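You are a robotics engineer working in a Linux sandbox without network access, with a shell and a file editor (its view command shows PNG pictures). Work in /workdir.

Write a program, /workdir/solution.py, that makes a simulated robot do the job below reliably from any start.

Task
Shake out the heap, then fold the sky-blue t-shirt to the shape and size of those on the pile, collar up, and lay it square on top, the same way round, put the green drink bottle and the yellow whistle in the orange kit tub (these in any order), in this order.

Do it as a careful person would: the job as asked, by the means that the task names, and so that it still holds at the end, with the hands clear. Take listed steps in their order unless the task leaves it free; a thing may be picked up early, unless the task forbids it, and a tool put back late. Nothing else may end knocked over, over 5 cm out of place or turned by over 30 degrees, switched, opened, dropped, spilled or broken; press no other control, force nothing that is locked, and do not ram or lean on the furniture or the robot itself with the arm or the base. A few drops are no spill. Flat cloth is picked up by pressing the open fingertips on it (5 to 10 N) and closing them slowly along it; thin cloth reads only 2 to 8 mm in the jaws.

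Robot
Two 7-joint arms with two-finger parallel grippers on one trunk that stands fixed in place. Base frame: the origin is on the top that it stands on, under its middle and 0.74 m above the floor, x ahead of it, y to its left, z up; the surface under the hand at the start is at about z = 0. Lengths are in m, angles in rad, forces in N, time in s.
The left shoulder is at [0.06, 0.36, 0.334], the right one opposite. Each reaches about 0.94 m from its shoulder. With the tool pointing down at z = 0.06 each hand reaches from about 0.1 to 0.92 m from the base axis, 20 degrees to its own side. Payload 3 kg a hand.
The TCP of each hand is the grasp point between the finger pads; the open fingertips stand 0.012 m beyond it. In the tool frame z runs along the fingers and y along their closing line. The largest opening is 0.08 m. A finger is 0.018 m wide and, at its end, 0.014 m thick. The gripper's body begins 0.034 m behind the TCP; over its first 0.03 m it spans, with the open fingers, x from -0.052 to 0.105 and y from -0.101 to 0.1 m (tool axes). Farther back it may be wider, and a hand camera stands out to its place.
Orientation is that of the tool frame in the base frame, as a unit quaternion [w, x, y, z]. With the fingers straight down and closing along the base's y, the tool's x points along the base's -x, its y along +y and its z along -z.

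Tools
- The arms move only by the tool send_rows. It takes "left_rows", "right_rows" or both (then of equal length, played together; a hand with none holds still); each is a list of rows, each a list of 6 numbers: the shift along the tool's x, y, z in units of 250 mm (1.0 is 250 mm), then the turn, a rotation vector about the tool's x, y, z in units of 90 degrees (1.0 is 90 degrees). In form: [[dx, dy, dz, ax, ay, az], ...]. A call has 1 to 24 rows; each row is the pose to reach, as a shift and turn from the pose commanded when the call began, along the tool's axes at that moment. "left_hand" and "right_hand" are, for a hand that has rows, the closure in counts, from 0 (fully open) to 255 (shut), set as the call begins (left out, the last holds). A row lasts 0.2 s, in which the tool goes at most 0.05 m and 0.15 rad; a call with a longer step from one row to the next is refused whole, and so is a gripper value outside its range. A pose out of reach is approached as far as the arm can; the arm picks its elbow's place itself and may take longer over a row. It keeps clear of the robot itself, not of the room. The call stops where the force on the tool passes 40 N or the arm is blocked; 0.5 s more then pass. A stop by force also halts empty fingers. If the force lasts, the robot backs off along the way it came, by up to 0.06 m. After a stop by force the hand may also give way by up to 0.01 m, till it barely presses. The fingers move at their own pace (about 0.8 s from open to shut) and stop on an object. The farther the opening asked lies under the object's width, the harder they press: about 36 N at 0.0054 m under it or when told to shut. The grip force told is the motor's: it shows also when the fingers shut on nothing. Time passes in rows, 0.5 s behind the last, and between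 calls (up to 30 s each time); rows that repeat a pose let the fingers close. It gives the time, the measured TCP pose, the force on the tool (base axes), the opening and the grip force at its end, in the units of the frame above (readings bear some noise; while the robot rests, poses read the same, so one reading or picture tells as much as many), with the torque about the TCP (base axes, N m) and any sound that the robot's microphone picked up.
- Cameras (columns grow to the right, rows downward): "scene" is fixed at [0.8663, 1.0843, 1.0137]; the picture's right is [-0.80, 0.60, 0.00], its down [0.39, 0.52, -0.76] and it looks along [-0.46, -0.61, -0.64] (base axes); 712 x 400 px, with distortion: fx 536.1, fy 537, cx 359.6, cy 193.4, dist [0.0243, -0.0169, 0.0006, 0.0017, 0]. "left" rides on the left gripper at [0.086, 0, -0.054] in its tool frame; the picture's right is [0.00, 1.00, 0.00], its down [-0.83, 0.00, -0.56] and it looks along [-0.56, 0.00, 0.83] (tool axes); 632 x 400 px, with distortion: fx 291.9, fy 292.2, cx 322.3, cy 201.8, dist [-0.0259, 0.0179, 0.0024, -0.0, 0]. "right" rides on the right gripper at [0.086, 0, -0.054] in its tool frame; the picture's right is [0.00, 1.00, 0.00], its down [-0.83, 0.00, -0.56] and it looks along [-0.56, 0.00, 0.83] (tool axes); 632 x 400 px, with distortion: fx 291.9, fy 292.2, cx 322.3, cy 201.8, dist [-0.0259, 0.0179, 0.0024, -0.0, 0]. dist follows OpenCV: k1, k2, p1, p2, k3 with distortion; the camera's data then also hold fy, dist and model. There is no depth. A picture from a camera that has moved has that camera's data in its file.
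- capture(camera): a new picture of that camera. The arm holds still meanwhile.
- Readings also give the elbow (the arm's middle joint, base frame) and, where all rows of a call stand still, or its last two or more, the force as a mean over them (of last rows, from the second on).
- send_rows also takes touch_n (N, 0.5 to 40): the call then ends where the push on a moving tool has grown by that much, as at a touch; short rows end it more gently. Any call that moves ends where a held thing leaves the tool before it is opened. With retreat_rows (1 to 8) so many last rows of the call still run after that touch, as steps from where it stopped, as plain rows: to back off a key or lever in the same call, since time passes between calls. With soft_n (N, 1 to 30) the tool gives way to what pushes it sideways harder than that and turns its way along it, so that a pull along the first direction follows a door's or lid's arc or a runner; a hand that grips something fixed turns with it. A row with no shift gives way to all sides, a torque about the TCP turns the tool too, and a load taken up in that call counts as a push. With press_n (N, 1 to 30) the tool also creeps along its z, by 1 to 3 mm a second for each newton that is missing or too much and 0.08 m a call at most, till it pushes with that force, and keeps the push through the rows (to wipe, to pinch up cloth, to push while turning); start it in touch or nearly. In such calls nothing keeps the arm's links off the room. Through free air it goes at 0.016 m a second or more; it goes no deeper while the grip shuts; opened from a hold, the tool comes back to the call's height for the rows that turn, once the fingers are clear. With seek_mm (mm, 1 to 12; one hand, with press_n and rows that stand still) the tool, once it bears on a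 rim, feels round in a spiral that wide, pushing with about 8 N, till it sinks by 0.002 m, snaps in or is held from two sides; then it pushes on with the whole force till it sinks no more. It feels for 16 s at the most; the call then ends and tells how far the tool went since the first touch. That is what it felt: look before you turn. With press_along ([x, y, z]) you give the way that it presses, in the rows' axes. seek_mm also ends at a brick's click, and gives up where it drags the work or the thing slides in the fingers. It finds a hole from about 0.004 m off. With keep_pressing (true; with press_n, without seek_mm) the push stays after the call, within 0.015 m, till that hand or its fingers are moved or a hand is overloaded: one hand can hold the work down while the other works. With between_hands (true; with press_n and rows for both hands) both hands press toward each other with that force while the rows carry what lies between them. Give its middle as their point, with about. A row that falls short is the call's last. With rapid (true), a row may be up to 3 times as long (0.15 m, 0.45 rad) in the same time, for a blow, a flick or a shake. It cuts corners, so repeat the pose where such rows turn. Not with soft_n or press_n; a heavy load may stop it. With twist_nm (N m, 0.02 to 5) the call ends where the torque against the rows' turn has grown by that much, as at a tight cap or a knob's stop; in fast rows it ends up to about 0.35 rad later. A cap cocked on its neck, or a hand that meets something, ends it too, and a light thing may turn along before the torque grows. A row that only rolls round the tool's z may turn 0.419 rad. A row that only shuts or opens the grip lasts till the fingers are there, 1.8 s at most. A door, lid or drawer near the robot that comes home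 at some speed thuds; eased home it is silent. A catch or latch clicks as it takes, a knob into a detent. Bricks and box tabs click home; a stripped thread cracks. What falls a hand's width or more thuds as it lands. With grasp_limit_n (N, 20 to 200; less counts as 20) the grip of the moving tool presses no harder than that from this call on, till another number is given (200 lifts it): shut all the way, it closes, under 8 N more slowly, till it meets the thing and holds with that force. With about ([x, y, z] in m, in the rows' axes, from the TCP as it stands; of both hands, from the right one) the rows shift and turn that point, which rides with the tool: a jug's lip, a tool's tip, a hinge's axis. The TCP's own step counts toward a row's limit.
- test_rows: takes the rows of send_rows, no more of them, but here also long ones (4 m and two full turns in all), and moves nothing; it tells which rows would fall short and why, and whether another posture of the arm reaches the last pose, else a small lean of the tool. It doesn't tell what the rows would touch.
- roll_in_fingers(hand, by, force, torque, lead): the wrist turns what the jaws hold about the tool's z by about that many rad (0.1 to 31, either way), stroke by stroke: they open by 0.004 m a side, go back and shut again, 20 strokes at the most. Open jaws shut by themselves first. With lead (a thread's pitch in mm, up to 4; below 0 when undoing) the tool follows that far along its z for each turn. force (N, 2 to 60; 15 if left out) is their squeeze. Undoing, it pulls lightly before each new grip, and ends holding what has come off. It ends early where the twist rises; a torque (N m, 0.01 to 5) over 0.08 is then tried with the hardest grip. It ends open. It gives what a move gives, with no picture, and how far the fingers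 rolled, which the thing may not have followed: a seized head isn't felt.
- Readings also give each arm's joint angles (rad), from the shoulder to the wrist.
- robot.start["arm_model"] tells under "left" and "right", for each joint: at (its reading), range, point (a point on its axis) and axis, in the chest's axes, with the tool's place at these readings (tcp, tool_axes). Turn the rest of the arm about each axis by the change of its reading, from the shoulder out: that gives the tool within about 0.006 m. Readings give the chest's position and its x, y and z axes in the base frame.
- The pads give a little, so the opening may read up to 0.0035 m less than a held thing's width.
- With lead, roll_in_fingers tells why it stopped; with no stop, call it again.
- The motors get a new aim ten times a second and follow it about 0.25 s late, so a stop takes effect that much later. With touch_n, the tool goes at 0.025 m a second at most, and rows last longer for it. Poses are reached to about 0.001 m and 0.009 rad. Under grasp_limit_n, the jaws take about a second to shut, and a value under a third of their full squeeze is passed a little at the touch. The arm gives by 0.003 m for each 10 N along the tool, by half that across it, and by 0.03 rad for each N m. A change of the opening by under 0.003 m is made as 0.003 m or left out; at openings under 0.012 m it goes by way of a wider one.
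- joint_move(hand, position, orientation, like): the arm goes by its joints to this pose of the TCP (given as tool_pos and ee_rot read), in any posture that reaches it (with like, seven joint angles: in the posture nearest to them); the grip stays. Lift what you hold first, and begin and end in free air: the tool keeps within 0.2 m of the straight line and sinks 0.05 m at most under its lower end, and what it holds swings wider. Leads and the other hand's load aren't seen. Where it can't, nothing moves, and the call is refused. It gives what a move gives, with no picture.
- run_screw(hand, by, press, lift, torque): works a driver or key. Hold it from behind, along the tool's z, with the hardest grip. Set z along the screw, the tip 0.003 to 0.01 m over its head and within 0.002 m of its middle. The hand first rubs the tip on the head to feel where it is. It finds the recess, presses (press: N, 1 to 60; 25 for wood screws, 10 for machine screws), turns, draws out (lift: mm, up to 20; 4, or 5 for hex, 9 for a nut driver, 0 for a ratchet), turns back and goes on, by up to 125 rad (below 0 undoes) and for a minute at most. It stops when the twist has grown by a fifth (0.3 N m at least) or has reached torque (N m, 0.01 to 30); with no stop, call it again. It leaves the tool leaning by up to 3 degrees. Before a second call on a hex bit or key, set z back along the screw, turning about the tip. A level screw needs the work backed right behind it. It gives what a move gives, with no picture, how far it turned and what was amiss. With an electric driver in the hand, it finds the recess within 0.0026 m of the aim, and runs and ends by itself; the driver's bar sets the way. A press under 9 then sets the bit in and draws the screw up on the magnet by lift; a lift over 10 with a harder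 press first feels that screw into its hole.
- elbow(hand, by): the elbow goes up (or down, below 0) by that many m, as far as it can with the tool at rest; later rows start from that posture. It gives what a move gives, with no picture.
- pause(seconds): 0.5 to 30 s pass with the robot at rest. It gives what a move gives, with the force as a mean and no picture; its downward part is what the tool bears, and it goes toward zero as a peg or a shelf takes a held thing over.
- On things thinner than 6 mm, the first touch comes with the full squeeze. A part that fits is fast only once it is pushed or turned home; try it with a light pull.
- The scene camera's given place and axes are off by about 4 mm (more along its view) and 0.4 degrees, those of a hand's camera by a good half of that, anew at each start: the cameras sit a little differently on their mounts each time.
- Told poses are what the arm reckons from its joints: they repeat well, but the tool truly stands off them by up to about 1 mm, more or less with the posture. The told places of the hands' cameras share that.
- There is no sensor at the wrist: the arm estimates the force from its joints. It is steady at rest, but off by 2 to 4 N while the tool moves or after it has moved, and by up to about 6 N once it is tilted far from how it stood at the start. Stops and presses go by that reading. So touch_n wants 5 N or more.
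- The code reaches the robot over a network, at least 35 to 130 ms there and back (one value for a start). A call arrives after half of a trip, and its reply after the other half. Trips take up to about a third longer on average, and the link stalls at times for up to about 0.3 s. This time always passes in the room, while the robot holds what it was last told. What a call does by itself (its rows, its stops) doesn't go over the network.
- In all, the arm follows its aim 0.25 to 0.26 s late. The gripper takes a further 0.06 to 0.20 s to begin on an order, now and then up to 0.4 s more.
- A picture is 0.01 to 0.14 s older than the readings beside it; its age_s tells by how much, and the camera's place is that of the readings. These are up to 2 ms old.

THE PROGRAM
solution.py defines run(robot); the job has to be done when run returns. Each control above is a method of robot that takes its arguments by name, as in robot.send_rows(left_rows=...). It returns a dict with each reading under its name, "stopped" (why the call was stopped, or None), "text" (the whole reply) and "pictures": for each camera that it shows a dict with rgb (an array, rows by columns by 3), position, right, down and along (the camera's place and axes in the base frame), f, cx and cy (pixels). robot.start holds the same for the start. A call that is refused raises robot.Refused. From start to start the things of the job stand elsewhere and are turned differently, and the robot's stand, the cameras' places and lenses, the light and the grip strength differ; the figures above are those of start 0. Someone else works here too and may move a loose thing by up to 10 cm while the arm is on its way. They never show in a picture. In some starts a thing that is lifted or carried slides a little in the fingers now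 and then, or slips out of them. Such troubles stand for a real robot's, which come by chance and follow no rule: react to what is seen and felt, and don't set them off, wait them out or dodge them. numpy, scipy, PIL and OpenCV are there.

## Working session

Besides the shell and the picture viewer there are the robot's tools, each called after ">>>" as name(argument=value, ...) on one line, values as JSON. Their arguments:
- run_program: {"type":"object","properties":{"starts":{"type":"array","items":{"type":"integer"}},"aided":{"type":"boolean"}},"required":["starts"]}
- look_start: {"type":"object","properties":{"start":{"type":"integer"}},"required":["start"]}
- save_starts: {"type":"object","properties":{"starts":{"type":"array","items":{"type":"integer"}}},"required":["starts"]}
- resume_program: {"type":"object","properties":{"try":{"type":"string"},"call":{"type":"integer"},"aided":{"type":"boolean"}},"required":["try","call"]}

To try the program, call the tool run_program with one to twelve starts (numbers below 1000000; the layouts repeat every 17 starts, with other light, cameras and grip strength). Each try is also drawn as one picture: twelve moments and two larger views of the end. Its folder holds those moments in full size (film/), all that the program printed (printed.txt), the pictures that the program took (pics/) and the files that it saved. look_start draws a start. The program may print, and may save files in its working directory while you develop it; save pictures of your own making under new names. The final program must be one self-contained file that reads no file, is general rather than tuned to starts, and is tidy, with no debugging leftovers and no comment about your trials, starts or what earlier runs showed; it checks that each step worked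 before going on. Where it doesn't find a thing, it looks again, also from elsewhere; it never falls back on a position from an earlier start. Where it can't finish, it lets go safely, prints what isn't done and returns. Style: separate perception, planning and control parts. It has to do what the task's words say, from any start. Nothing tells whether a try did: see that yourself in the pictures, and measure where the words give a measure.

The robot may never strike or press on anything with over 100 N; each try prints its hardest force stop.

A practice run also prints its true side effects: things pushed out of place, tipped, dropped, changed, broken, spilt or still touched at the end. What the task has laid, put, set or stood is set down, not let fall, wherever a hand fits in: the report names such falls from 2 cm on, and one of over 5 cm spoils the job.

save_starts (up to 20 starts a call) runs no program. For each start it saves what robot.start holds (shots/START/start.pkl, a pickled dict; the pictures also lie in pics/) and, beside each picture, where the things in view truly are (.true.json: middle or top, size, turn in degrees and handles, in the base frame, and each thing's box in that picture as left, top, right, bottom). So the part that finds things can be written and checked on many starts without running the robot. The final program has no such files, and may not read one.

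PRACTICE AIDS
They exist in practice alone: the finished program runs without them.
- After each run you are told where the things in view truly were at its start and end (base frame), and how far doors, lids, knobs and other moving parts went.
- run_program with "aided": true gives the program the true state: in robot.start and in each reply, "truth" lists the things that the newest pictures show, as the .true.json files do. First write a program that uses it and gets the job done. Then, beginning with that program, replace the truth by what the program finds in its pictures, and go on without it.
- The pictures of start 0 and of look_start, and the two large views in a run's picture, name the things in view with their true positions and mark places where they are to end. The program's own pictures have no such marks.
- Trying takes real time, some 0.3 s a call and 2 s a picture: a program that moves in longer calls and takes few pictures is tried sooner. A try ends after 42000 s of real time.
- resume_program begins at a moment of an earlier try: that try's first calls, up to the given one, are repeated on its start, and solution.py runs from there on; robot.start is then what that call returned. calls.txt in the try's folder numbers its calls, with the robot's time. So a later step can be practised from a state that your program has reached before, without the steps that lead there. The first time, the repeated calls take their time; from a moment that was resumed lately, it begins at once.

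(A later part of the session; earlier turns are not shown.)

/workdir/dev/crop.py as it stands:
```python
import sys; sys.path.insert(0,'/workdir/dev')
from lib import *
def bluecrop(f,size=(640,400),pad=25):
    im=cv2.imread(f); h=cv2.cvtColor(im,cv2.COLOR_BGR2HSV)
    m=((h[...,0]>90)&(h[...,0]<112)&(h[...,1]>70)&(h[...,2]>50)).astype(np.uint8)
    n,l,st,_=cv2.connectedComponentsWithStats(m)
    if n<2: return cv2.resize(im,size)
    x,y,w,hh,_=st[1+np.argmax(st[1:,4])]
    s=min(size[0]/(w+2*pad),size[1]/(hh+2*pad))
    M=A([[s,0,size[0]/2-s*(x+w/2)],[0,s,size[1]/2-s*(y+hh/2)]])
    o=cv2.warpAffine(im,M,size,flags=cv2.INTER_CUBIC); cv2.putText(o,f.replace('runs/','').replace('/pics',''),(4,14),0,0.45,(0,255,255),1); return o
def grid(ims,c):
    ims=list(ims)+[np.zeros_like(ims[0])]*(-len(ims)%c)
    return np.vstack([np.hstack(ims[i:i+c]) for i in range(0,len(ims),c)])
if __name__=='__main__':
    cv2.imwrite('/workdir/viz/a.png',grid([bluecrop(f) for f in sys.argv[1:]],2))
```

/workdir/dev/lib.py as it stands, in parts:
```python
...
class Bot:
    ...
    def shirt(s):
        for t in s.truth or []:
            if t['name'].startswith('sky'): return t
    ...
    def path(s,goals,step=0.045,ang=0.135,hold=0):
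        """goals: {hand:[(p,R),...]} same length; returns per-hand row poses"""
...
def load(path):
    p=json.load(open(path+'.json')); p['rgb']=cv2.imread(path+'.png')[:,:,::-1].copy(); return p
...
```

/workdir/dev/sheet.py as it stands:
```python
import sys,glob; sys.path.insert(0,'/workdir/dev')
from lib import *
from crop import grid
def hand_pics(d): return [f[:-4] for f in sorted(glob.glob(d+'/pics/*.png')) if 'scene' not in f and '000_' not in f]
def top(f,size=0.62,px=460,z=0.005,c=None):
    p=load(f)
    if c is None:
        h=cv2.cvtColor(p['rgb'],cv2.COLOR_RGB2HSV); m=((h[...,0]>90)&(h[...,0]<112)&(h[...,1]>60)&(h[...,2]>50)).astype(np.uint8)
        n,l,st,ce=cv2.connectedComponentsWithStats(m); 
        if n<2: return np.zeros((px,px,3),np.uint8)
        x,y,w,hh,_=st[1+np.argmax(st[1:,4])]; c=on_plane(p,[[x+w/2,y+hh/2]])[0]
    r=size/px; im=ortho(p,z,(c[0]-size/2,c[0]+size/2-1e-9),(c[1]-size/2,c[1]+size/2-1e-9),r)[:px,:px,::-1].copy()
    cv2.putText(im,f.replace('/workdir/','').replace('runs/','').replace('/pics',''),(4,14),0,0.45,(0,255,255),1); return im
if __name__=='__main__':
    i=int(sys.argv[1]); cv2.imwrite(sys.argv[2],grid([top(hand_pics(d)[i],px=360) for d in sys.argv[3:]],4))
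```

View /workdir/viz/a.png

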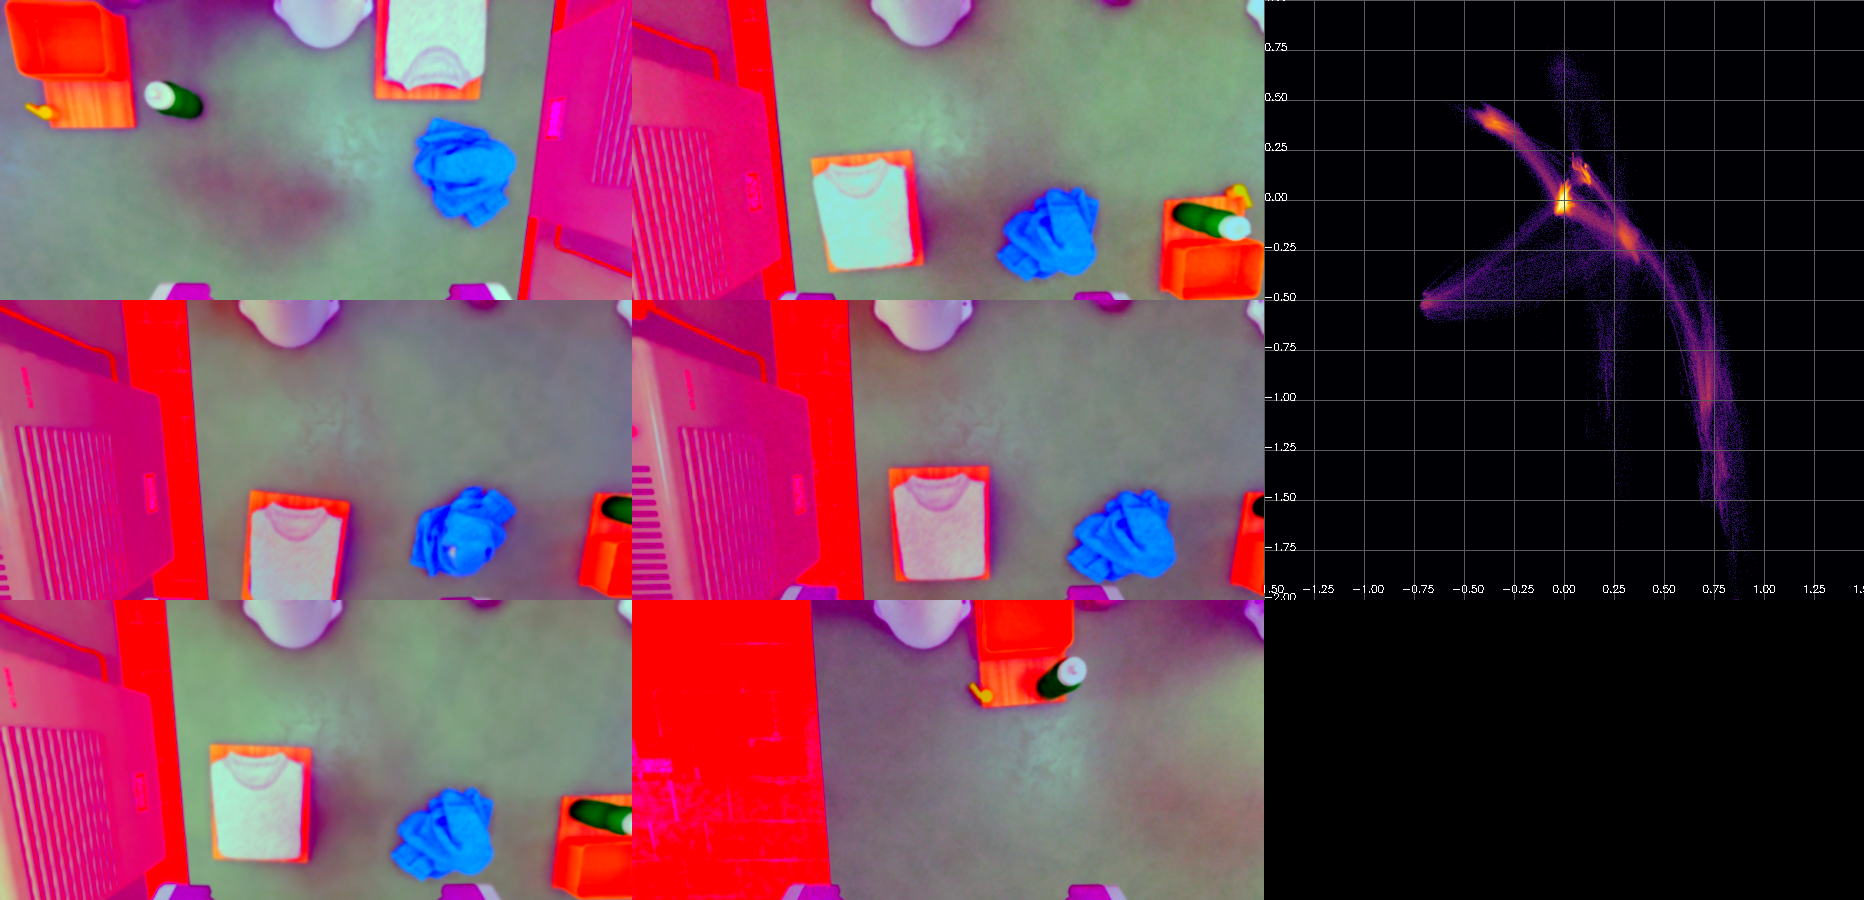

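```bash
mkdir -p /workdir/dev/src && cd /workdir/dev/src && cat > 0_head.py <<'E'
"""Shake out and fold a t-shirt, lay it on the pile, and pack the kit tub.

Parts: geometry, perception (hand cameras), planning, control, and the job itself.
Lengths are in m and angles in rad, in the base frame unless noted otherwise.
"""
from collections import namedtuple

import cv2
import numpy as np
from scipy import ndimage
from scipy.optimize import least_squares
from scipy.spatial import cKDTree
from scipy.spatial.transform import Rotation

# --- The robot ---
HANDS = ("left", "right")
SIDE = {"left": 1.0, "right": -1.0}
SHOULDER = {"left": np.array([0.06, 0.36]), "right": np.array([0.06, -0.36])}
SHOULDER_Z = 0.334
REACH = (0.29, 0.79)        # from the shoulder's axis, fingers straight down
FULL_GAP = 0.08
TIP = 0.012                 # the fingertips stand this far beyond the TCP
CAMERA_PLACE = np.array([0.086, 0.0, -0.054])
CAMERA_TILT = np.arctan2(0.56, 0.83)
# The hand's body from above, as discs: (along the heading, along the closing line, radius).
HAND_BODY = np.array([[0, -0.08, 0.03], [0, -0.04, 0.032], [0, 0.04, 0.032], [0, 0.08, 0.03],
                      [0.028, 0, 0.028], [-0.045, 0, 0.025], [-0.082, 0, 0.026]])

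# --- The things ---
LAYER = 0.0022              # thickness of the cloth
HEM_HALF = 0.1625
SHIRT_LENGTH = 0.40
# One half of the flat shirt: (across, along from the hem to the collar).
SHIRT_HALF = np.array([[HEM_HALF, 0.0], [0.155, 0.255], [0.20, 0.245], [0.24, 0.33],
                       [0.15, 0.37], [0.055, SHIRT_LENGTH]])
SHIRT_OUTLINE = np.vstack([SHIRT_HALF, SHIRT_HALF[::-1] * [-1, 1]])
PILE_TOP = 0.05
TUB_SIZE = (0.16, 0.12)
TUB_RIM = 0.058
TUB_FLOOR = 0.012
BOARD_TOP = 0.008
BOTTLE_RADIUS = 0.027
BOTTLE_LENGTH = 0.14


class Trouble(Exception):
    """A step did not work and cannot be repeated."""


# =============================================================================
# Geometry
# =============================================================================

def unit(v):
    return np.asarray(v, float) / max(np.linalg.norm(v), 1e-9)


def norm(v):
    return float(np.linalg.norm(v))


def bearing(v):
    return float(np.arctan2(v[1], v[0]))


def toward(angle):
    return np.array([np.cos(angle), np.sin(angle)])


def wrap(angle):
    return (angle + np.pi) % (2 * np.pi) - np.pi


def at(point, z):
    return np.array([point[0], point[1], z])


def other(hand):
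    return "right" if hand == "left" else "left"


def rectangle(half_width, start, end):
    return np.array([[half_width, start], [half_width, end], [-half_width, end], [-half_width, start]])


def along_polygon(corners, spacing):
    """Points spread evenly along a closed polygon."""
    closed = np.vstack([corners, corners[:1]])
    run = np.r_[0, np.cumsum(np.linalg.norm(np.diff(closed, axis=0), axis=1))]
    steps = np.linspace(0, run[-1], max(int(run[-1] / spacing), 4), endpoint=False)
    return np.column_stack([np.interp(steps, run, closed[:, k]) for k in (0, 1)])


class Frame(namedtuple("Frame", "origin angle")):
    """A frame on the table. Local points are (across, along); `angle` is the bearing of along."""

    @property
    def along(self):
        return toward(self.angle)

    @property
    def across(self):
        return toward(self.angle - np.pi / 2)

    def world(self, local):
        return self.origin + np.asarray(local, float) @ np.array([self.across, self.along])

    def local(self, points):
        return (np.asarray(points, float) - self.origin) @ np.array([self.across, self.along]).T

    def shifted(self, across, along):
        return Frame(self.world([across, along]), self.angle)


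E
cat > 1_perception.py <<'E'
# =============================================================================
# Perception
# =============================================================================

# Where the open fingers show in a hand camera (normalised image coordinates, right half).
FINGER_IN_VIEW = np.array([[0.31, 0.19], [0.66, 0.19], [1.2, 0.70], [1.2, 0.9], [0.45, 0.9], [0.31, 0.58]])

# Materials by log(R/G) and log(B/G), both relative to the table's colour.
MATERIALS = {
    "table": lambda r, b: (np.abs(r) < 0.09) & (np.abs(b) < 0.13) & (r + 0.6 * b < 0.095),
    "white": lambda r, b: (r + 0.6 * b > 0.11) & (r > 0) & (r < 0.2) & (b > 0.03) & (b < 0.32),
    "shirt": lambda r, b: (b - r > 0.36) & (r < -0.1) & (b > 0.1),
    "wood": lambda r, b: (r > 0.1) & (r < 0.5) & (b < 0.05) & (b > -0.45),
    "orange": lambda r, b: (r > 0.52) & (b < -0.58),
    "yellow": lambda r, b: (r > 0.02) & (r < 0.40) & (b < -0.52),
    "green": lambda r, b: (r < -0.3) & (b < -0.25),
}


class View:
    """A picture of a hand camera, with the camera's model and its colour cast taken out."""

    def __init__(self, picture, cast=None):
        self.origin = np.array(picture["position"], float)
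        u, _, vt = np.linalg.svd(np.array([picture[k] for k in ("right", "down", "along")], float))
        self.axes = u @ vt
        self.focal = np.array([picture["f"], picture.get("fy", picture["f"])])
        self.centre = np.array([picture["cx"], picture["cy"]])
        self.distortion = np.array(picture.get("dist", [0] * 5), float)
        self.rgb = cv2.GaussianBlur(np.asarray(picture["rgb"], np.float32), (0, 0), 0.8)
        clear = np.ones(self.rgb.shape[:2], np.uint8)
        for side in (-1, 1):
            cv2.fillPoly(clear, [np.int32(FINGER_IN_VIEW * [side, 1] * self.focal + self.centre)], 0)
        self.clear = clear
        self.cast = self._table_colour() if cast is None else cast

    def _table_colour(self):
        """The commonest colour of the surface in front of the robot, as log(R/G) and log(B/G)."""
        top = TopView(self, (0.40, self.origin[1] / 2), (0.24, 0.32), 0.0, 0.006, cast=np.zeros(2))
        colours = np.column_stack([top.red[top.seen], top.blue[top.seen]])
        cast = np.median(colours, axis=0)
        for radius in (0.2, 0.08):
            cast = np.median(colours[np.linalg.norm(colours - cast, axis=1) < radius], axis=0)
        return cast

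    def project(self, points):
        """Pixels of points; those behind the camera fall far outside the picture."""
        local = (np.asarray(points, float) - self.origin) @ self.axes.T
        x, y = (local[..., k] / np.maximum(local[..., 2], 1e-3) for k in (0, 1))
        k1, k2, p1, p2, k3 = self.distortion
        r2 = np.minimum(x * x + y * y, 2.5)
        gain = 1 + r2 * (k1 + r2 * (k2 + r2 * k3))
        bent = np.stack([x * gain + 2 * p1 * x * y + p2 * (r2 + 2 * x * x),
                         y * gain + p1 * (r2 + 2 * y * y) + 2 * p2 * x * y], -1)
        return np.where(local[..., 2:] > 0.01, bent * self.focal + self.centre, -1e4)

    def top(self, centre, half, z=0.0, cell=0.0015):
        return TopView(self, centre, (half, half), z, cell, self.cast)


class TopView:
    """A picture laid onto the level plane at height z; rows run along x, columns along y."""

    def __init__(self, view, centre, half, z, cell, cast):
        self.cell = cell
        self.corner = np.asarray(centre, float)[:2] - half
        shape = np.round(2 * np.asarray(half) / cell).astype(int)
        self.xy = self.corner + cell * np.moveaxis(np.indices(shape), 0, -1)
        pixels = view.project(np.dstack([self.xy, np.full(shape, z)])).astype(np.float32)
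        self.seen = cv2.remap(view.clear, pixels, None, cv2.INTER_NEAREST) > 0
        level = np.log(cv2.remap(view.rgb, pixels, None, cv2.INTER_LINEAR, borderMode=cv2.BORDER_REPLICATE) + 6)
        self.light = level[..., 1]
        self.red = level[..., 0] - self.light - cast[0]
        self.blue = level[..., 2] - self.light - cast[1]

    def mask(self, material):
        return MATERIALS[material](self.red, self.blue) & self.seen

    def blob(self, mask, least_area, bridge=0.0, smooth=0.003):
        """The largest patch of the mask with its holes filled, or None if it is too small."""
        mask = mask.astype(np.uint8)
        for operation, size in ((cv2.MORPH_OPEN, smooth), (cv2.MORPH_CLOSE, bridge)):
            width = 2 * int(size / self.cell / 2) + 1
            mask = cv2.morphologyEx(mask, operation, cv2.getStructuringElement(cv2.MORPH_ELLIPSE, (width, width)))
        labels, count = ndimage.label(mask)
        if count == 0:
            return None
        patch = ndimage.binary_fill_holes(labels == 1 + np.argmax(np.bincount(labels.ravel())[1:]))
        return Blob(self, patch) if patch.sum() * self.cell ** 2 >= least_area else None


class Blob:
    """A patch of a top view, with its outline running counter-clockwise."""

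    SPACING = 0.002

    def __init__(self, top, patch):
        self.top, self.patch = top, patch
        self.points = top.xy[patch]
        self.area = len(self.points) * top.cell ** 2
        self.centre = self.points.mean(0)
        contours, _ = cv2.findContours(patch.astype(np.uint8), cv2.RETR_EXTERNAL, cv2.CHAIN_APPROX_NONE)
        edge = top.corner + top.cell * max(contours, key=len)[:, 0, ::-1].astype(float)
        if cv2.contourArea(np.float32(edge), oriented=True) < 0:
            edge = edge[::-1]
        self.outline = along_polygon(ndimage.gaussian_filter1d(edge, 1.0, axis=0, mode="wrap"), self.SPACING)
        self.whole = not (patch & ~ndimage.binary_erosion(top.seen, iterations=2)).any()

    def covers(self, points):
        cells = np.round((np.atleast_2d(points) - self.top.corner) / self.top.cell).astype(int)
        inside = ((cells >= 0) & (cells < self.patch.shape)).all(1)
        return inside & self.patch[tuple(np.where(inside[:, None], cells, 0).T)]

    def extreme(self, direction, near, radius):
        """The outline's outermost point in a direction, among those near a place."""
        distance = np.linalg.norm(self.outline - near, axis=1)
        close = self.outline[distance <= max(radius, distance.min())]
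        return close[np.argmax(close @ direction)]

    def corners(self, arm=0.02, least_turn=0.6):
        """Convex corners of the outline: (index, turn, inward direction)."""
        n = int(arm / self.SPACING)
        back, ahead = (np.roll(self.outline, k, 0) - self.outline for k in (n, -n))
        turn = wrap(np.arctan2(ahead[:, 1], ahead[:, 0]) - np.arctan2(-back[:, 1], -back[:, 0]))
        peaks = (turn > least_turn) & (turn == ndimage.maximum_filter1d(turn, 2 * n + 1, mode="wrap"))
        return [(i, turn[i], unit(unit(back[i]) + unit(ahead[i]))) for i in np.flatnonzero(peaks)]


def fit_outline(blob, polygon, guesses):
    """The frame that lays a polygon best onto a blob's outline, and the mean misfit."""
    model = along_polygon(polygon, 0.006)
    tree = cKDTree(blob.outline)

    def misfit(q):
        return tree.query(Frame(q[:2], q[2]).world(model))[0]

    fits = [least_squares(misfit, np.r_[g.origin, g.angle], loss="soft_l1", f_scale=0.004,
                          x_scale=[1, 1, 5], diff_step=1e-3, max_nfev=25) for g in guesses]
    best = min(fits, key=lambda f: f.cost)
    return Frame(best.x[:2], wrap(best.x[2])), float(np.mean(misfit(best.x)))


def fit_box(blob, angle):
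    """The rectangle whose sides follow a blob's edges: its frame (at the middle) and its size."""
    for band in (0.03, 0.012, 0.008):
        local = Frame(blob.centre, angle).local(blob.outline)
        low, high = np.percentile(local, [12, 88], axis=0)
        slopes, weights, edges = [], [], np.array([low, high])
        for k in (0, 1):
            inner = np.abs(local[:, 1 - k] - (low + high)[1 - k] / 2) < 0.42 * (high - low)[1 - k]
            for end in (0, 1):
                side = local[inner & (np.abs(local[:, k] - edges[end, k]) < band)]
                if len(side) > 10:
                    edges[end, k] = np.median(side[:, k])
                    slopes.append(np.polyfit(side[:, 1 - k], side[:, k], 1)[0] * (2 * k - 1))
                    weights.append(len(side) ** 2)
        middle = Frame(blob.centre, angle).world(edges.mean(0))
        angle += np.average(slopes, weights=weights) if slopes else 0.0
    return Frame(middle, wrap(angle)), edges[1] - edges[0]


def long_axis(blob):
    (_, _), (w, h), degrees = cv2.minAreaRect(np.float32(blob.outline))
    return np.radians(degrees) + (0 if w > h else np.pi / 2)


# --- The shirt ---

def find_shirt(view, near, z=0.003):
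    top = view.top(near, 0.42, z)
    return top.blob(top.mask("shirt"), 0.008, bridge=0.006)


def shows_print(shirt):
    """Whether the white number of the front can be seen."""
    inner = ndimage.binary_erosion(shirt.patch, iterations=6)
    pale = ndimage.binary_opening(inner & ~shirt.top.mask("shirt"), iterations=2)
    return pale.sum() * shirt.top.cell ** 2 > 2e-4


def farthest_corners(shirt):
    """The two sharp corners that lie farthest apart, each as (point, inward direction)."""
    corners = shirt.corners(0.014, 0.3)

    def merit(pair):
        (i, turn_i, _), (j, turn_j, _) = pair
        return norm(shirt.outline[i] - shirt.outline[j]) + 0.025 * (min(turn_i, 1.3) + min(turn_j, 1.3))

    pair = max(((a, b) for k, a in enumerate(corners) for b in corners[:k]), key=merit)
    return [(shirt.outline[i], inward) for i, _, inward in pair]


def find_hem(shirt):
    """A straight edge as long as the hem with cloth behind it: its two corners, or None."""
    outline, count = shirt.outline, len(shirt.outline)
    corners = [i for i, _, _ in shirt.corners(0.03, 0.7)]
    best, best_merit = None, 0.0
    for i in corners:
        for j in corners:
            length = norm(outline[j] - outline[i])
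            if not 0.27 < length < 0.36:
                continue
            edge = Frame((outline[i] + outline[j]) / 2, bearing(outline[j] - outline[i]) + np.pi / 2)
            bulge = np.abs(edge.local(outline[np.arange(i, i + (j - i) % count) % count])[:, 1]).max()
            if bulge > 0.035:
                continue
            across, along = np.meshgrid(np.linspace(-0.13, 0.13, 9), np.linspace(0.04, 0.2, 7))
            filled = shirt.covers(edge.world(np.column_stack([across.ravel(), along.ravel()]))).mean()
            beside = shirt.covers(edge.world([[s * 0.2, v] for s in (-1, 1) for v in (0.03, 0.07, 0.11, 0.15)]))
            merit = filled - 0.6 * beside.mean() - 4 * bulge - 4 * abs(length - 2 * HEM_HALF) - 0.3
            if merit > best_merit:
                best, best_merit = (edge, outline[i], outline[j]), merit
    if best is None:
        return None
    edge = best[0]
    return [shirt.extreme(sign * edge.across - edge.along, corner, 0.03) for sign, corner in zip((-1, 1), best[1:])]


def hem_frame(corners):
    return Frame((corners[0] + corners[1]) / 2, bearing(corners[1] - corners[0]) + np.pi / 2)


# --- The pile ---

Pile = namedtuple("Pile", "frame size")     # the frame's `along` points from the collar to the far end


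def white_patch(top):
    """White cloth that lies on a wooden board."""
    bases = np.min([np.linalg.norm(top.xy - s, axis=-1) for s in SHOULDER.values()], axis=0) < 0.1
    pale = top.mask("white") & ~bases & (top.light > np.median(top.light[top.mask("table")]) - 0.1)
    return top.blob(pale, 0.012, bridge=0.008, smooth=0.009)


def find_pile(view, near):
    """The top shirt of the pile, if it is wholly in view."""
    blob = white_patch(view.top(near, 0.24, PILE_TOP - 0.006))
    if blob is None or not blob.whole:
        return None
    frame, size = fit_box(blob, long_axis(blob))
    if not (0.15 < size[0] < 0.24 and 0.18 < size[1] < 0.29):
        return None
    # The neckline shows as a dark seam near one end.
    light = blob.top.light
    seams = np.maximum(cv2.GaussianBlur(light, (0, 0), 7) - cv2.GaussianBlur(light, (0, 0), 1.5), 0)
    across, along = np.moveaxis(frame.local(blob.top.xy), -1, 0)
    middle = (np.abs(across) < 0.05) & ndimage.binary_erosion(blob.patch, iterations=4)
    darkness = [np.mean(seams[middle & (np.abs(along - end * (size[1] / 2 - 0.045)) < 0.035)] ** 2) for end in (-1, 1)]
    return Pile(Frame(frame.origin, wrap(frame.angle + np.pi * (darkness[1] > darkness[0]))), size)


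E
cd /workdir; cat > dev/build.sh <<'E'
#!/bin/sh
cd /workdir/dev && cat src/*.py > main.py && python3 -c "import main"
E
chmod +x dev/build.sh; dev/build.sh; cat > dev/t_perc.py <<'E'
import sys,glob; sys.path.insert(0,'/workdir/dev')
from lib import load,ortho,json
from crop import grid
from sheet import hand_pics
from main import *
def canvas(v,c,half,px=360,z=0.003):
    t=v.top(c,half,z,2*half/px); uv=v.project(np.dstack([t.xy,np.full(t.xy.shape[:2],z)])).astype(np.float32)
    im=np.clip(cv2.remap(v.rgb,uv,None,cv2.INTER_LINEAR),0,255).astype(np.uint8)[:,:,::-1].copy()
    return im,lambda p:np.int32(np.round((np.asarray(p)[...,:2]-t.corner)/t.cell)[...,::-1])
def views(d):
    cast={}; out=[]
    for f in hand_pics(d):
        h=f.split('_')[-1]; v=View(load(f),cast.get(h)); cast[h]=v.cast; v.name=f; out.append(v)
    return out
if __name__=='__main__':
    ims=[];P=[]
    for d in sorted(glob.glob('/workdir/runs/005_*')):
        V=views(d)
        for v in V[2:-1]:
            s=find_shirt(v,v.origin[:2]); im,px=canvas(v,s.centre,0.3,300)
            cv2.polylines(im,[px(s.outline)],True,(255,255,255),1)
            for p,n in farthest_corners(s): cv2.line(im,px(p),px(p+n*0.03),(0,0,255),2)
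            h=find_hem(s)
            if h: cv2.line(im,px(h[0]),px(h[1]),(0,255,255),1); cv2.circle(im,px(h[0]),4,(0,255,255))
            cv2.putText(im,v.name[18:].replace('/pics','')+' print=%d'%shows_print(s),(4,12),0,0.4,(0,255,255),1); ims.append(im)
        for v in V[:2]:
            s=find_shirt(v,v.origin[:2])
            if s and s.whole and len(ims)%3==0:
                im,px=canvas(v,s.centre,0.2,300)
                for p,n in farthest_corners(s): cv2.line(im,px(p),px(p+n*0.02),(0,0,255),2)
                ims.append(im)
            t=v.top(v.origin[:2],0.5,0.044,0.004); b=white_patch(t)
            if b is not None:
                p=find_pile(v,b.centre); print(v.name[18:],b.centre.round(3),round(b.area,4),p and (p.frame.origin.round(3),round(np.degrees(p.frame.angle),1),p.size.round(3)))
    cv2.imwrite('/workdir/viz/a.png',grid(ims,5))
E
python3 dev/t_perc.py
```

```text
start0/pics/002_left [0.133 0.57 ] 0.026 None
start10/pics/003_right [ 0.531 -0.445] 0.032 None
start11/pics/003_right [ 0.551 -0.373] 0.0363 (array([ 0.553, -0.373]), np.float64(4.8), array([0.175, 0.21 ]))
start13/pics/003_right [ 0.563 -0.378] 0.0357 (array([ 0.564, -0.378]), np.float64(14.4), array([0.174, 0.207]))
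start15/pics/002_left [0.112 0.579] 0.0171 None
start16/pics/003_right [ 0.504 -0.394] 0.0359 None
start2/pics/003_right [ 0.461 -0.479] 0.0354 None
start3/pics/003_right [ 0.55  -0.381] 0.0365 (array([ 0.552, -0.382]), np.float64(19.7), array([0.175, 0.209]))
start5/pics/003_right [ 0.551 -0.362] 0.0369 (array([ 0.552, -0.362]), np.float64(-5.6), array([0.176, 0.211]))
start6/pics/003_right [ 0.543 -0.449] 0.0314 None
start7/pics/003_right [ 0.49  -0.328] 0.036 (array([ 0.491, -0.329]), np.float64(3.1), array([0.173, 0.209]))
start8/pics/003_right [ 0.447 -0.432] 0.0366 None
```

View /workdir/viz/a.png

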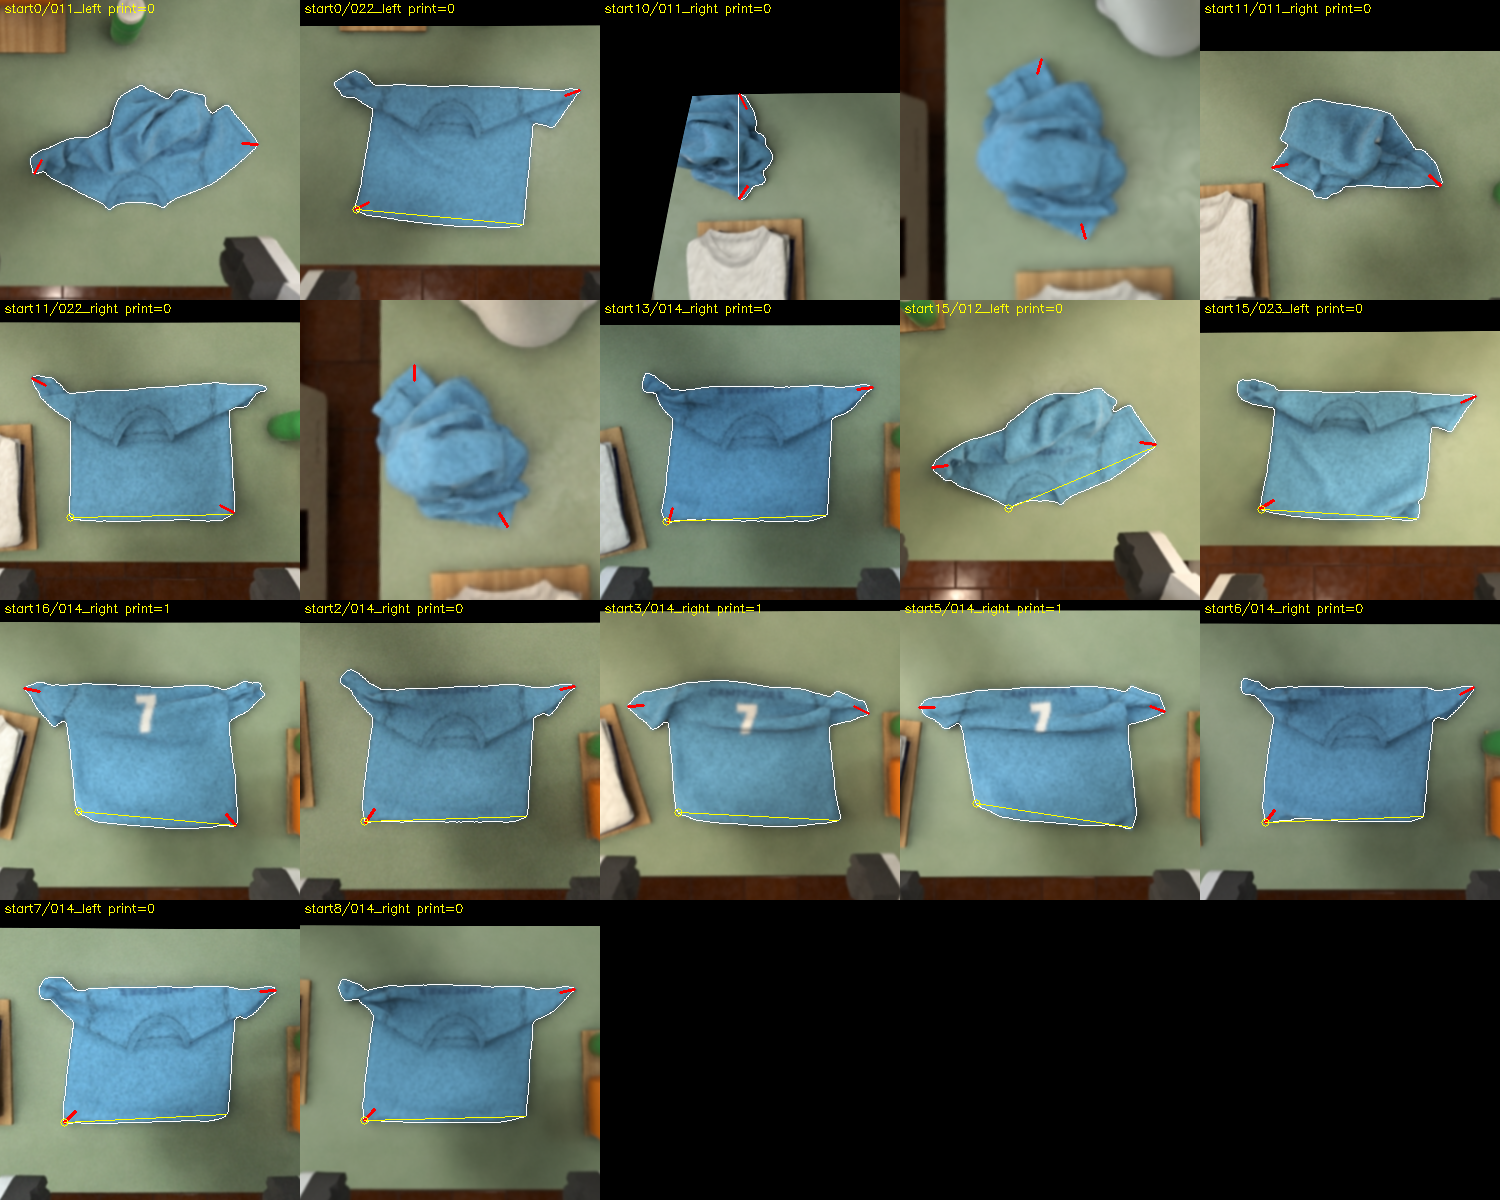

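```bash
cd /workdir; cat > dev/t_pile.py <<'E'
from t_perc import *
def truth(k):
    T={}
    for f in glob.glob(f'/workdir/shots/{k}/pics/*.true.json'):
        for t in json.load(open(f))['things']: T[t['name']]=t
    return T
if __name__=='__main__':
  ims=[]
  for k,i in ((13,1),(11,1),(10,1)):
    T=truth(k); v=views(f'/workdir/runs/005_start{k}')[i]; w=T['folded white t-shirt']; print(w,T.get('folded blue t-shirt'),T['shirt board'])
    im,px=canvas(v,w['centre'][:2],0.17,500,0.044)
    F=Frame(np.array(w['centre'][:2]),np.radians(w['yaw']-90)); cv2.polylines(im,[px(F.world(rectangle(w['size'][0]/2,-w['size'][1]/2,w['size'][1]/2)))],True,(0,0,255),1)
    b=white_patch(v.top(w['centre'],0.24,0.044)); cv2.polylines(im,[px(b.outline)],True,(255,0,0),1); ims.append(im)
  cv2.imwrite('/workdir/viz/a.png',grid(ims,3))
E
cd dev; python3 t_pile.py
```

```text
{'name': 'folded white t-shirt', 'centre': [0.566, -0.378, 0.039], 'size': [0.189, 0.229, 0.021], 'yaw': 104.0, 'tilt': 0, 'foot_top_z': [0.029, 0.05]} {'name': 'folded blue t-shirt', 'centre': [0.567, -0.387, 0.018], 'size': [0.189, 0.229, 0.021], 'yaw': 101.0, 'tilt': 0, 'foot_top_z': [0.006, 0.03]} {'name': 'shirt board', 'centre': [0.569, -0.38, 0.004], 'size': [0.21, 0.25, 0.008], 'yaw': 103.0, 'tilt': 0, 'foot_top_z': [0.0, 0.008]}
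{'name': 'folded white t-shirt', 'centre': [0.55, -0.374, 0.039], 'size': [0.189, 0.229, 0.021], 'yaw': 94.0, 'tilt': 0, 'foot_top_z': [0.029, 0.05]} {'name': 'folded blue t-shirt', 'centre': [0.549, -0.38, 0.018], 'size': [0.189, 0.229, 0.021], 'yaw': 92.0, 'tilt': 0, 'foot_top_z': [0.006, 0.03]} {'name': 'shirt board', 'centre': [0.553, -0.377, 0.004], 'size': [0.21, 0.25, 0.008], 'yaw': 93.0, 'tilt': 0, 'foot_top_z': [0.0, 0.008]}
{'name': 'folded white t-shirt', 'centre': [0.54, -0.451, 0.039], 'size': [0.189, 0.229, 0.021], 'yaw': 93.0, 'tilt': 0, 'foot_top_z': [0.029, 0.05]} {'name': 'folded blue t-shirt', 'centre': [0.54, -0.456, 0.018], 'size': [0.189, 0.229, 0.021], 'yaw': 90.0, 'tilt': 0, 'foot_top_z': [0.006, 0.03]} {'name': 'shirt board', 'centre': [0.543, -0.454, 0.004], 'size': [0.21, 0.25, 0.008], 'yaw': 92.0, 'tilt': 0, 'foot_top_z': [0.0, 0.008]}
```

View /workdir/viz/a.png

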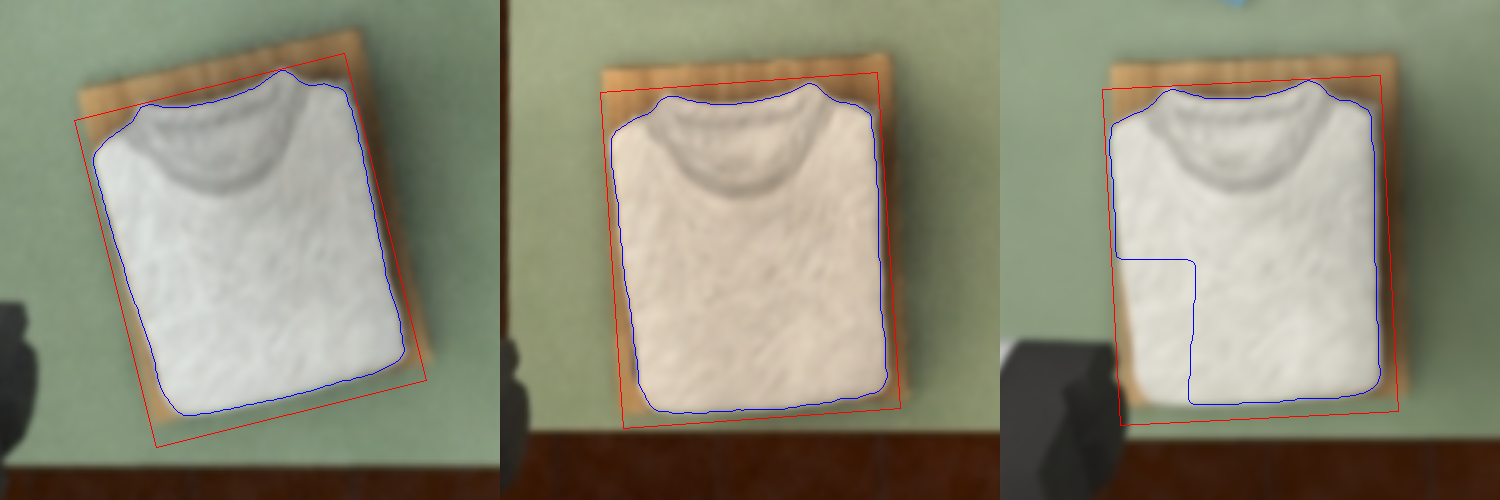

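```bash
cd /workdir/dev; python3 - <<'E'
import re
s=open('src/1_perception.py').read()
s=s.replace("view.top(near, 0.24, PILE_TOP - 0.006)","view.top(near, 0.24, PILE_TOP - 0.012)")
s=s.replace("merit = filled - 0.6 * beside.mean() - 4 * bulge - 4 * abs(length - 2 * HEM_HALF) - 0.3","merit = 2 * filled - 0.6 * beside.mean() - 4 * bulge - 4 * abs(length - 2 * HEM_HALF) - 1.45")
open('src/1_perception.py','w').write(s)
E
cat > src/2_map.py <<'E'
# --- The table and what stands on it ---

class TableMap:
    """What covers each cell of the table, and how far each cell is from obstacles."""

    CELL = 0.005
    MIDDLE, HALF = np.array([0.35, 0.0]), np.array([0.6, 1.0])
    KINDS = ("unseen", "other", "table", "shirt", "wood", "white", "orange", "yellow", "green")

    def __init__(self, views):
        tops = [TopView(v, self.MIDDLE, self.HALF, 0.0, self.CELL, v.cast) for v in views]
        self.xy = tops[0].xy
        self.kind = np.zeros(self.xy.shape[:2], int)
        nearest = np.full(self.kind.shape, np.inf)
        for view, top in zip(views, tops):
            slant = np.where(top.seen, np.linalg.norm(self.xy - view.origin[:2], axis=-1), np.inf)
            kind = np.ones_like(self.kind)
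            for number, name in enumerate(self.KINDS[2:], 2):
                kind[top.mask(name)] = number
            self.kind = np.where(slant < nearest, kind, self.kind)
            nearest = np.minimum(nearest, slant)

        surface = self.patch(self.of("table"), 0.1)
        if surface is None:
            raise Trouble("the table top is not in view")
        self.low, self.high = self.xy[surface].min(0), self.xy[surface].max(0)
        self.low[0] = min(self.low[0], 0.0)
        self.on_table = ((self.xy >= self.low) & (self.xy <= self.high)).all(-1)
        self.robot = np.min([np.linalg.norm(self.xy - s, axis=-1) - 0.1 for s in SHOULDER.values()]
                            + [np.linalg.norm(self.xy, axis=-1) - 0.06], axis=0) < 0

        # Whatever stands beside the table may be tall.
        beside = (self.xy[..., 1] < self.low[1] - 0.05) | (self.xy[..., 1] > self.high[1] + 0.05)
        things = self.on_table & ndimage.binary_opening(~self.of("unseen", "table", "shirt"), iterations=2)
        raised = self.on_table & ndimage.binary_opening(self.of("white", "orange", "green"), iterations=2)
        self.cloth_room = self._distance(things | self.robot | ~self.on_table)
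        self.finger_room = self._distance(things | self.robot | beside)
        self.hand_room = self._distance(ndimage.binary_dilation(raised) | self.robot | beside)

    def _distance(self, blocked):
        return (ndimage.distance_transform_edt(~blocked) - ndimage.distance_transform_edt(blocked)) * self.CELL

    def of(self, *names):
        return np.isin(self.kind, [self.KINDS.index(name) for name in names])

    def patch(self, mask, least_area):
        labels, count = ndimage.label(ndimage.binary_opening(mask))
        sizes = np.bincount(labels.ravel())[1:] * self.CELL ** 2
        return labels == 1 + np.argmax(sizes) if count and sizes.max() >= least_area else None

    def spot(self, material, least_area):
        """Roughly where a thing of that material is, or None."""
        patch = self.patch(self.of(material) & self.on_table & ~self.robot, least_area)
        return None if patch is None else self.xy[patch].mean(0)

    def room(self, field, points):
        cells = np.round((np.asarray(points)[..., :2] - self.xy[0, 0]) / self.CELL).astype(int)
        return field[np.clip(cells[..., 0], 0, field.shape[0] - 1), np.clip(cells[..., 1], 0, field.shape[1] - 1)]

    def hand_clearance(self, points, yaw):
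        """How far the body of a hand at table level stays from all that stands higher than it."""
        heading, closing = toward(yaw), toward(yaw + np.pi / 2)
        return np.min([self.room(self.hand_room, points + a * heading + b * closing) - radius
                       for a, b, radius in HAND_BODY], axis=0)


E
./build.sh; cat > t_plan.py <<'E'
from t_perc import *
import time
def reach(h,P): 
    r=np.linalg.norm(P-SHOULDER[h],axis=-1); return np.minimum(r-REACH[0],REACH[1]-r)
def pair(Pa,Pb):
    out=[]
    for L,R in ((Pa,Pb),(Pb,Pa)):
        out.append(np.minimum(np.minimum(reach('left',L),reach('right',R))+0.02,(L[...,1]-R[...,1]+0.12)))
    return np.maximum(*out)
ims=[]
for d in sorted(glob.glob('/workdir/runs/005_*'),key=lambda s:int(s.split('start')[1])):
    V=views(d)[:2]; M=TableMap(V)
    # bottle parked
    g=ndimage.binary_dilation(M.of('green'),iterations=9)&~M.of('orange','wood','yellow')
    class M2(TableMap):
        def of(s,*n):
            s.kind[g]=2; return TableMap.of(s,*n)
    M=M2(V)
    G=np.stack(np.meshgrid(np.arange(0.1,0.75,0.01),np.arange(-0.4,0.45,0.01),indexing='ij'),-1).reshape(-1,2)
    res=[]
    for deg in list(range(-105,1,15))+[90,105,120,135,150,165,180]:
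        th=np.radians(deg); F=Frame(np.zeros(2),th); W=lambda p:G+F.world(p)
        S={}
        S['cloth']=np.min([M.room(M.cloth_room,W(p)) for p in np.vstack([along_polygon(SHIRT_OUTLINE,0.04),SHIRT_OUTLINE,[[0.09,-0.03],[-.09,-.03],[.05,-0.05],[-.05,-0.05]]])],axis=0)
        hc=lambda p,ys:np.max([M.hand_clearance(W(p),th+y) for y in ys],axis=0)
        S['side']=np.min([hc([s*u,v],(0,np.pi)) for s in (-1,1) for u,v in ((0.145,0.018),(0.213,0.315))],axis=0)+0.01
        S['last']=np.min([hc([s*u,v],(s*np.pi/2,)) for s in (-1,1) for u,v in ((0.072,0.368),(0.072,-0.03),(0.145,0))],axis=0)+0.01
        S['rs']=np.min([pair(W([s*0.145,0.018]),W([s*0.213,0.315])) for s in (-1,1)],axis=0)
        S['rl']=np.min([pair(W([u,v]),W([-u,v])) for u,v in ((0.072,0.368),(0.072,-0.03),(0.145,0))],axis=0)
        m=np.min(list(S.values()),axis=0); i=np.argmax(m); res.append((deg,m[i],G[i]))
    print(d[-7:],' '.join('%d:%d'%(a,b*1000) for a,b,_ in res))
    im=cv2.applyColorMap((M.kind*28).astype(np.uint8),cv2.COLORMAP_TURBO); im[M.cloth_room<0]//=2; im[M.hand_room<0]=(im[M.hand_room<0]//2+[0,0,120])
    for deg,col in ((-45,(255,255,255)),(135,(0,0,0))):
        a,b,o=[r for r in res if r[0]==deg][0]; cv2.polylines(im,[np.int32((Frame(o,np.radians(a)).world(SHIRT_OUTLINE)-M.xy[0,0])/M.CELL)[:,::-1]],True,col,1)
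    ims.append(im)
cv2.imwrite('/workdir/viz/a.png',grid(ims,4))
E
python3 t_plan.py
```

```text
_start0 -105:5 -90:10 -75:5 -60:20 -45:8 -30:6 -15:9 0:22 90:30 105:24 120:40 135:15 150:-9 165:-5 180:10
_start2 -105:-14 -90:-30 -75:-27 -60:-9 -45:37 -30:32 -15:10 0:1 90:0 105:0 120:-14 135:24 150:29 165:39 180:13
_start3 -105:-5 -90:-26 -75:-20 -60:-4 -45:28 -30:23 -15:-9 0:-14 90:-4 105:-3 120:-12 135:11 150:18 165:19 180:10
_start5 -105:7 -90:-8 -75:0 -60:1 -45:22 -30:19 -15:10 0:-9 90:-24 105:9 120:-5 135:6 150:12 165:27 180:30
_start6 -105:5 -90:-9 -75:-8 -60:4 -45:44 -30:45 -15:17 0:-12 90:9 105:23 120:2 135:30 150:39 165:54 180:40
_start7 -105:-8 -90:-5 -75:-8 -60:-1 -45:15 -30:15 -15:13 0:14 90:-24 105:0 120:-9 135:-9 150:10 165:14 180:35
_start8 -105:-5 -90:-24 -75:-20 -60:-5 -45:35 -30:25 -15:10 0:0 90:5 105:-4 120:-14 135:14 150:27 165:40 180:20
start10 -105:-24 -90:-30 -75:-38 -60:-20 -45:15 -30:35 -15:-5 0:-20 90:-25 105:-4 120:-22 135:15 150:21 165:28 180:5
start11 -105:7 -90:-14 -75:-14 -60:-10 -45:15 -30:11 -15:5 0:-4 90:-14 105:5 120:-9 135:-4 150:5 165:14 180:21
start13 -105:-3 -90:-26 -75:-16 -60:-5 -45:25 -30:24 -15:-7 0:-23 90:-8 105:0 120:-7 135:14 150:20 165:22 180:11
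start15 -105:44 -90:6 -75:-10 -60:11 -45:15 -30:11 -15:20 0:20 90:20 105:50 120:37 135:25 150:15 165:11 180:30
start16 -105:-1 -90:-19 -75:-20 -60:1 -45:28 -30:11 -15:0 0:-5 90:-4 105:0 120:-24 135:5 150:10 165:32 180:25
```

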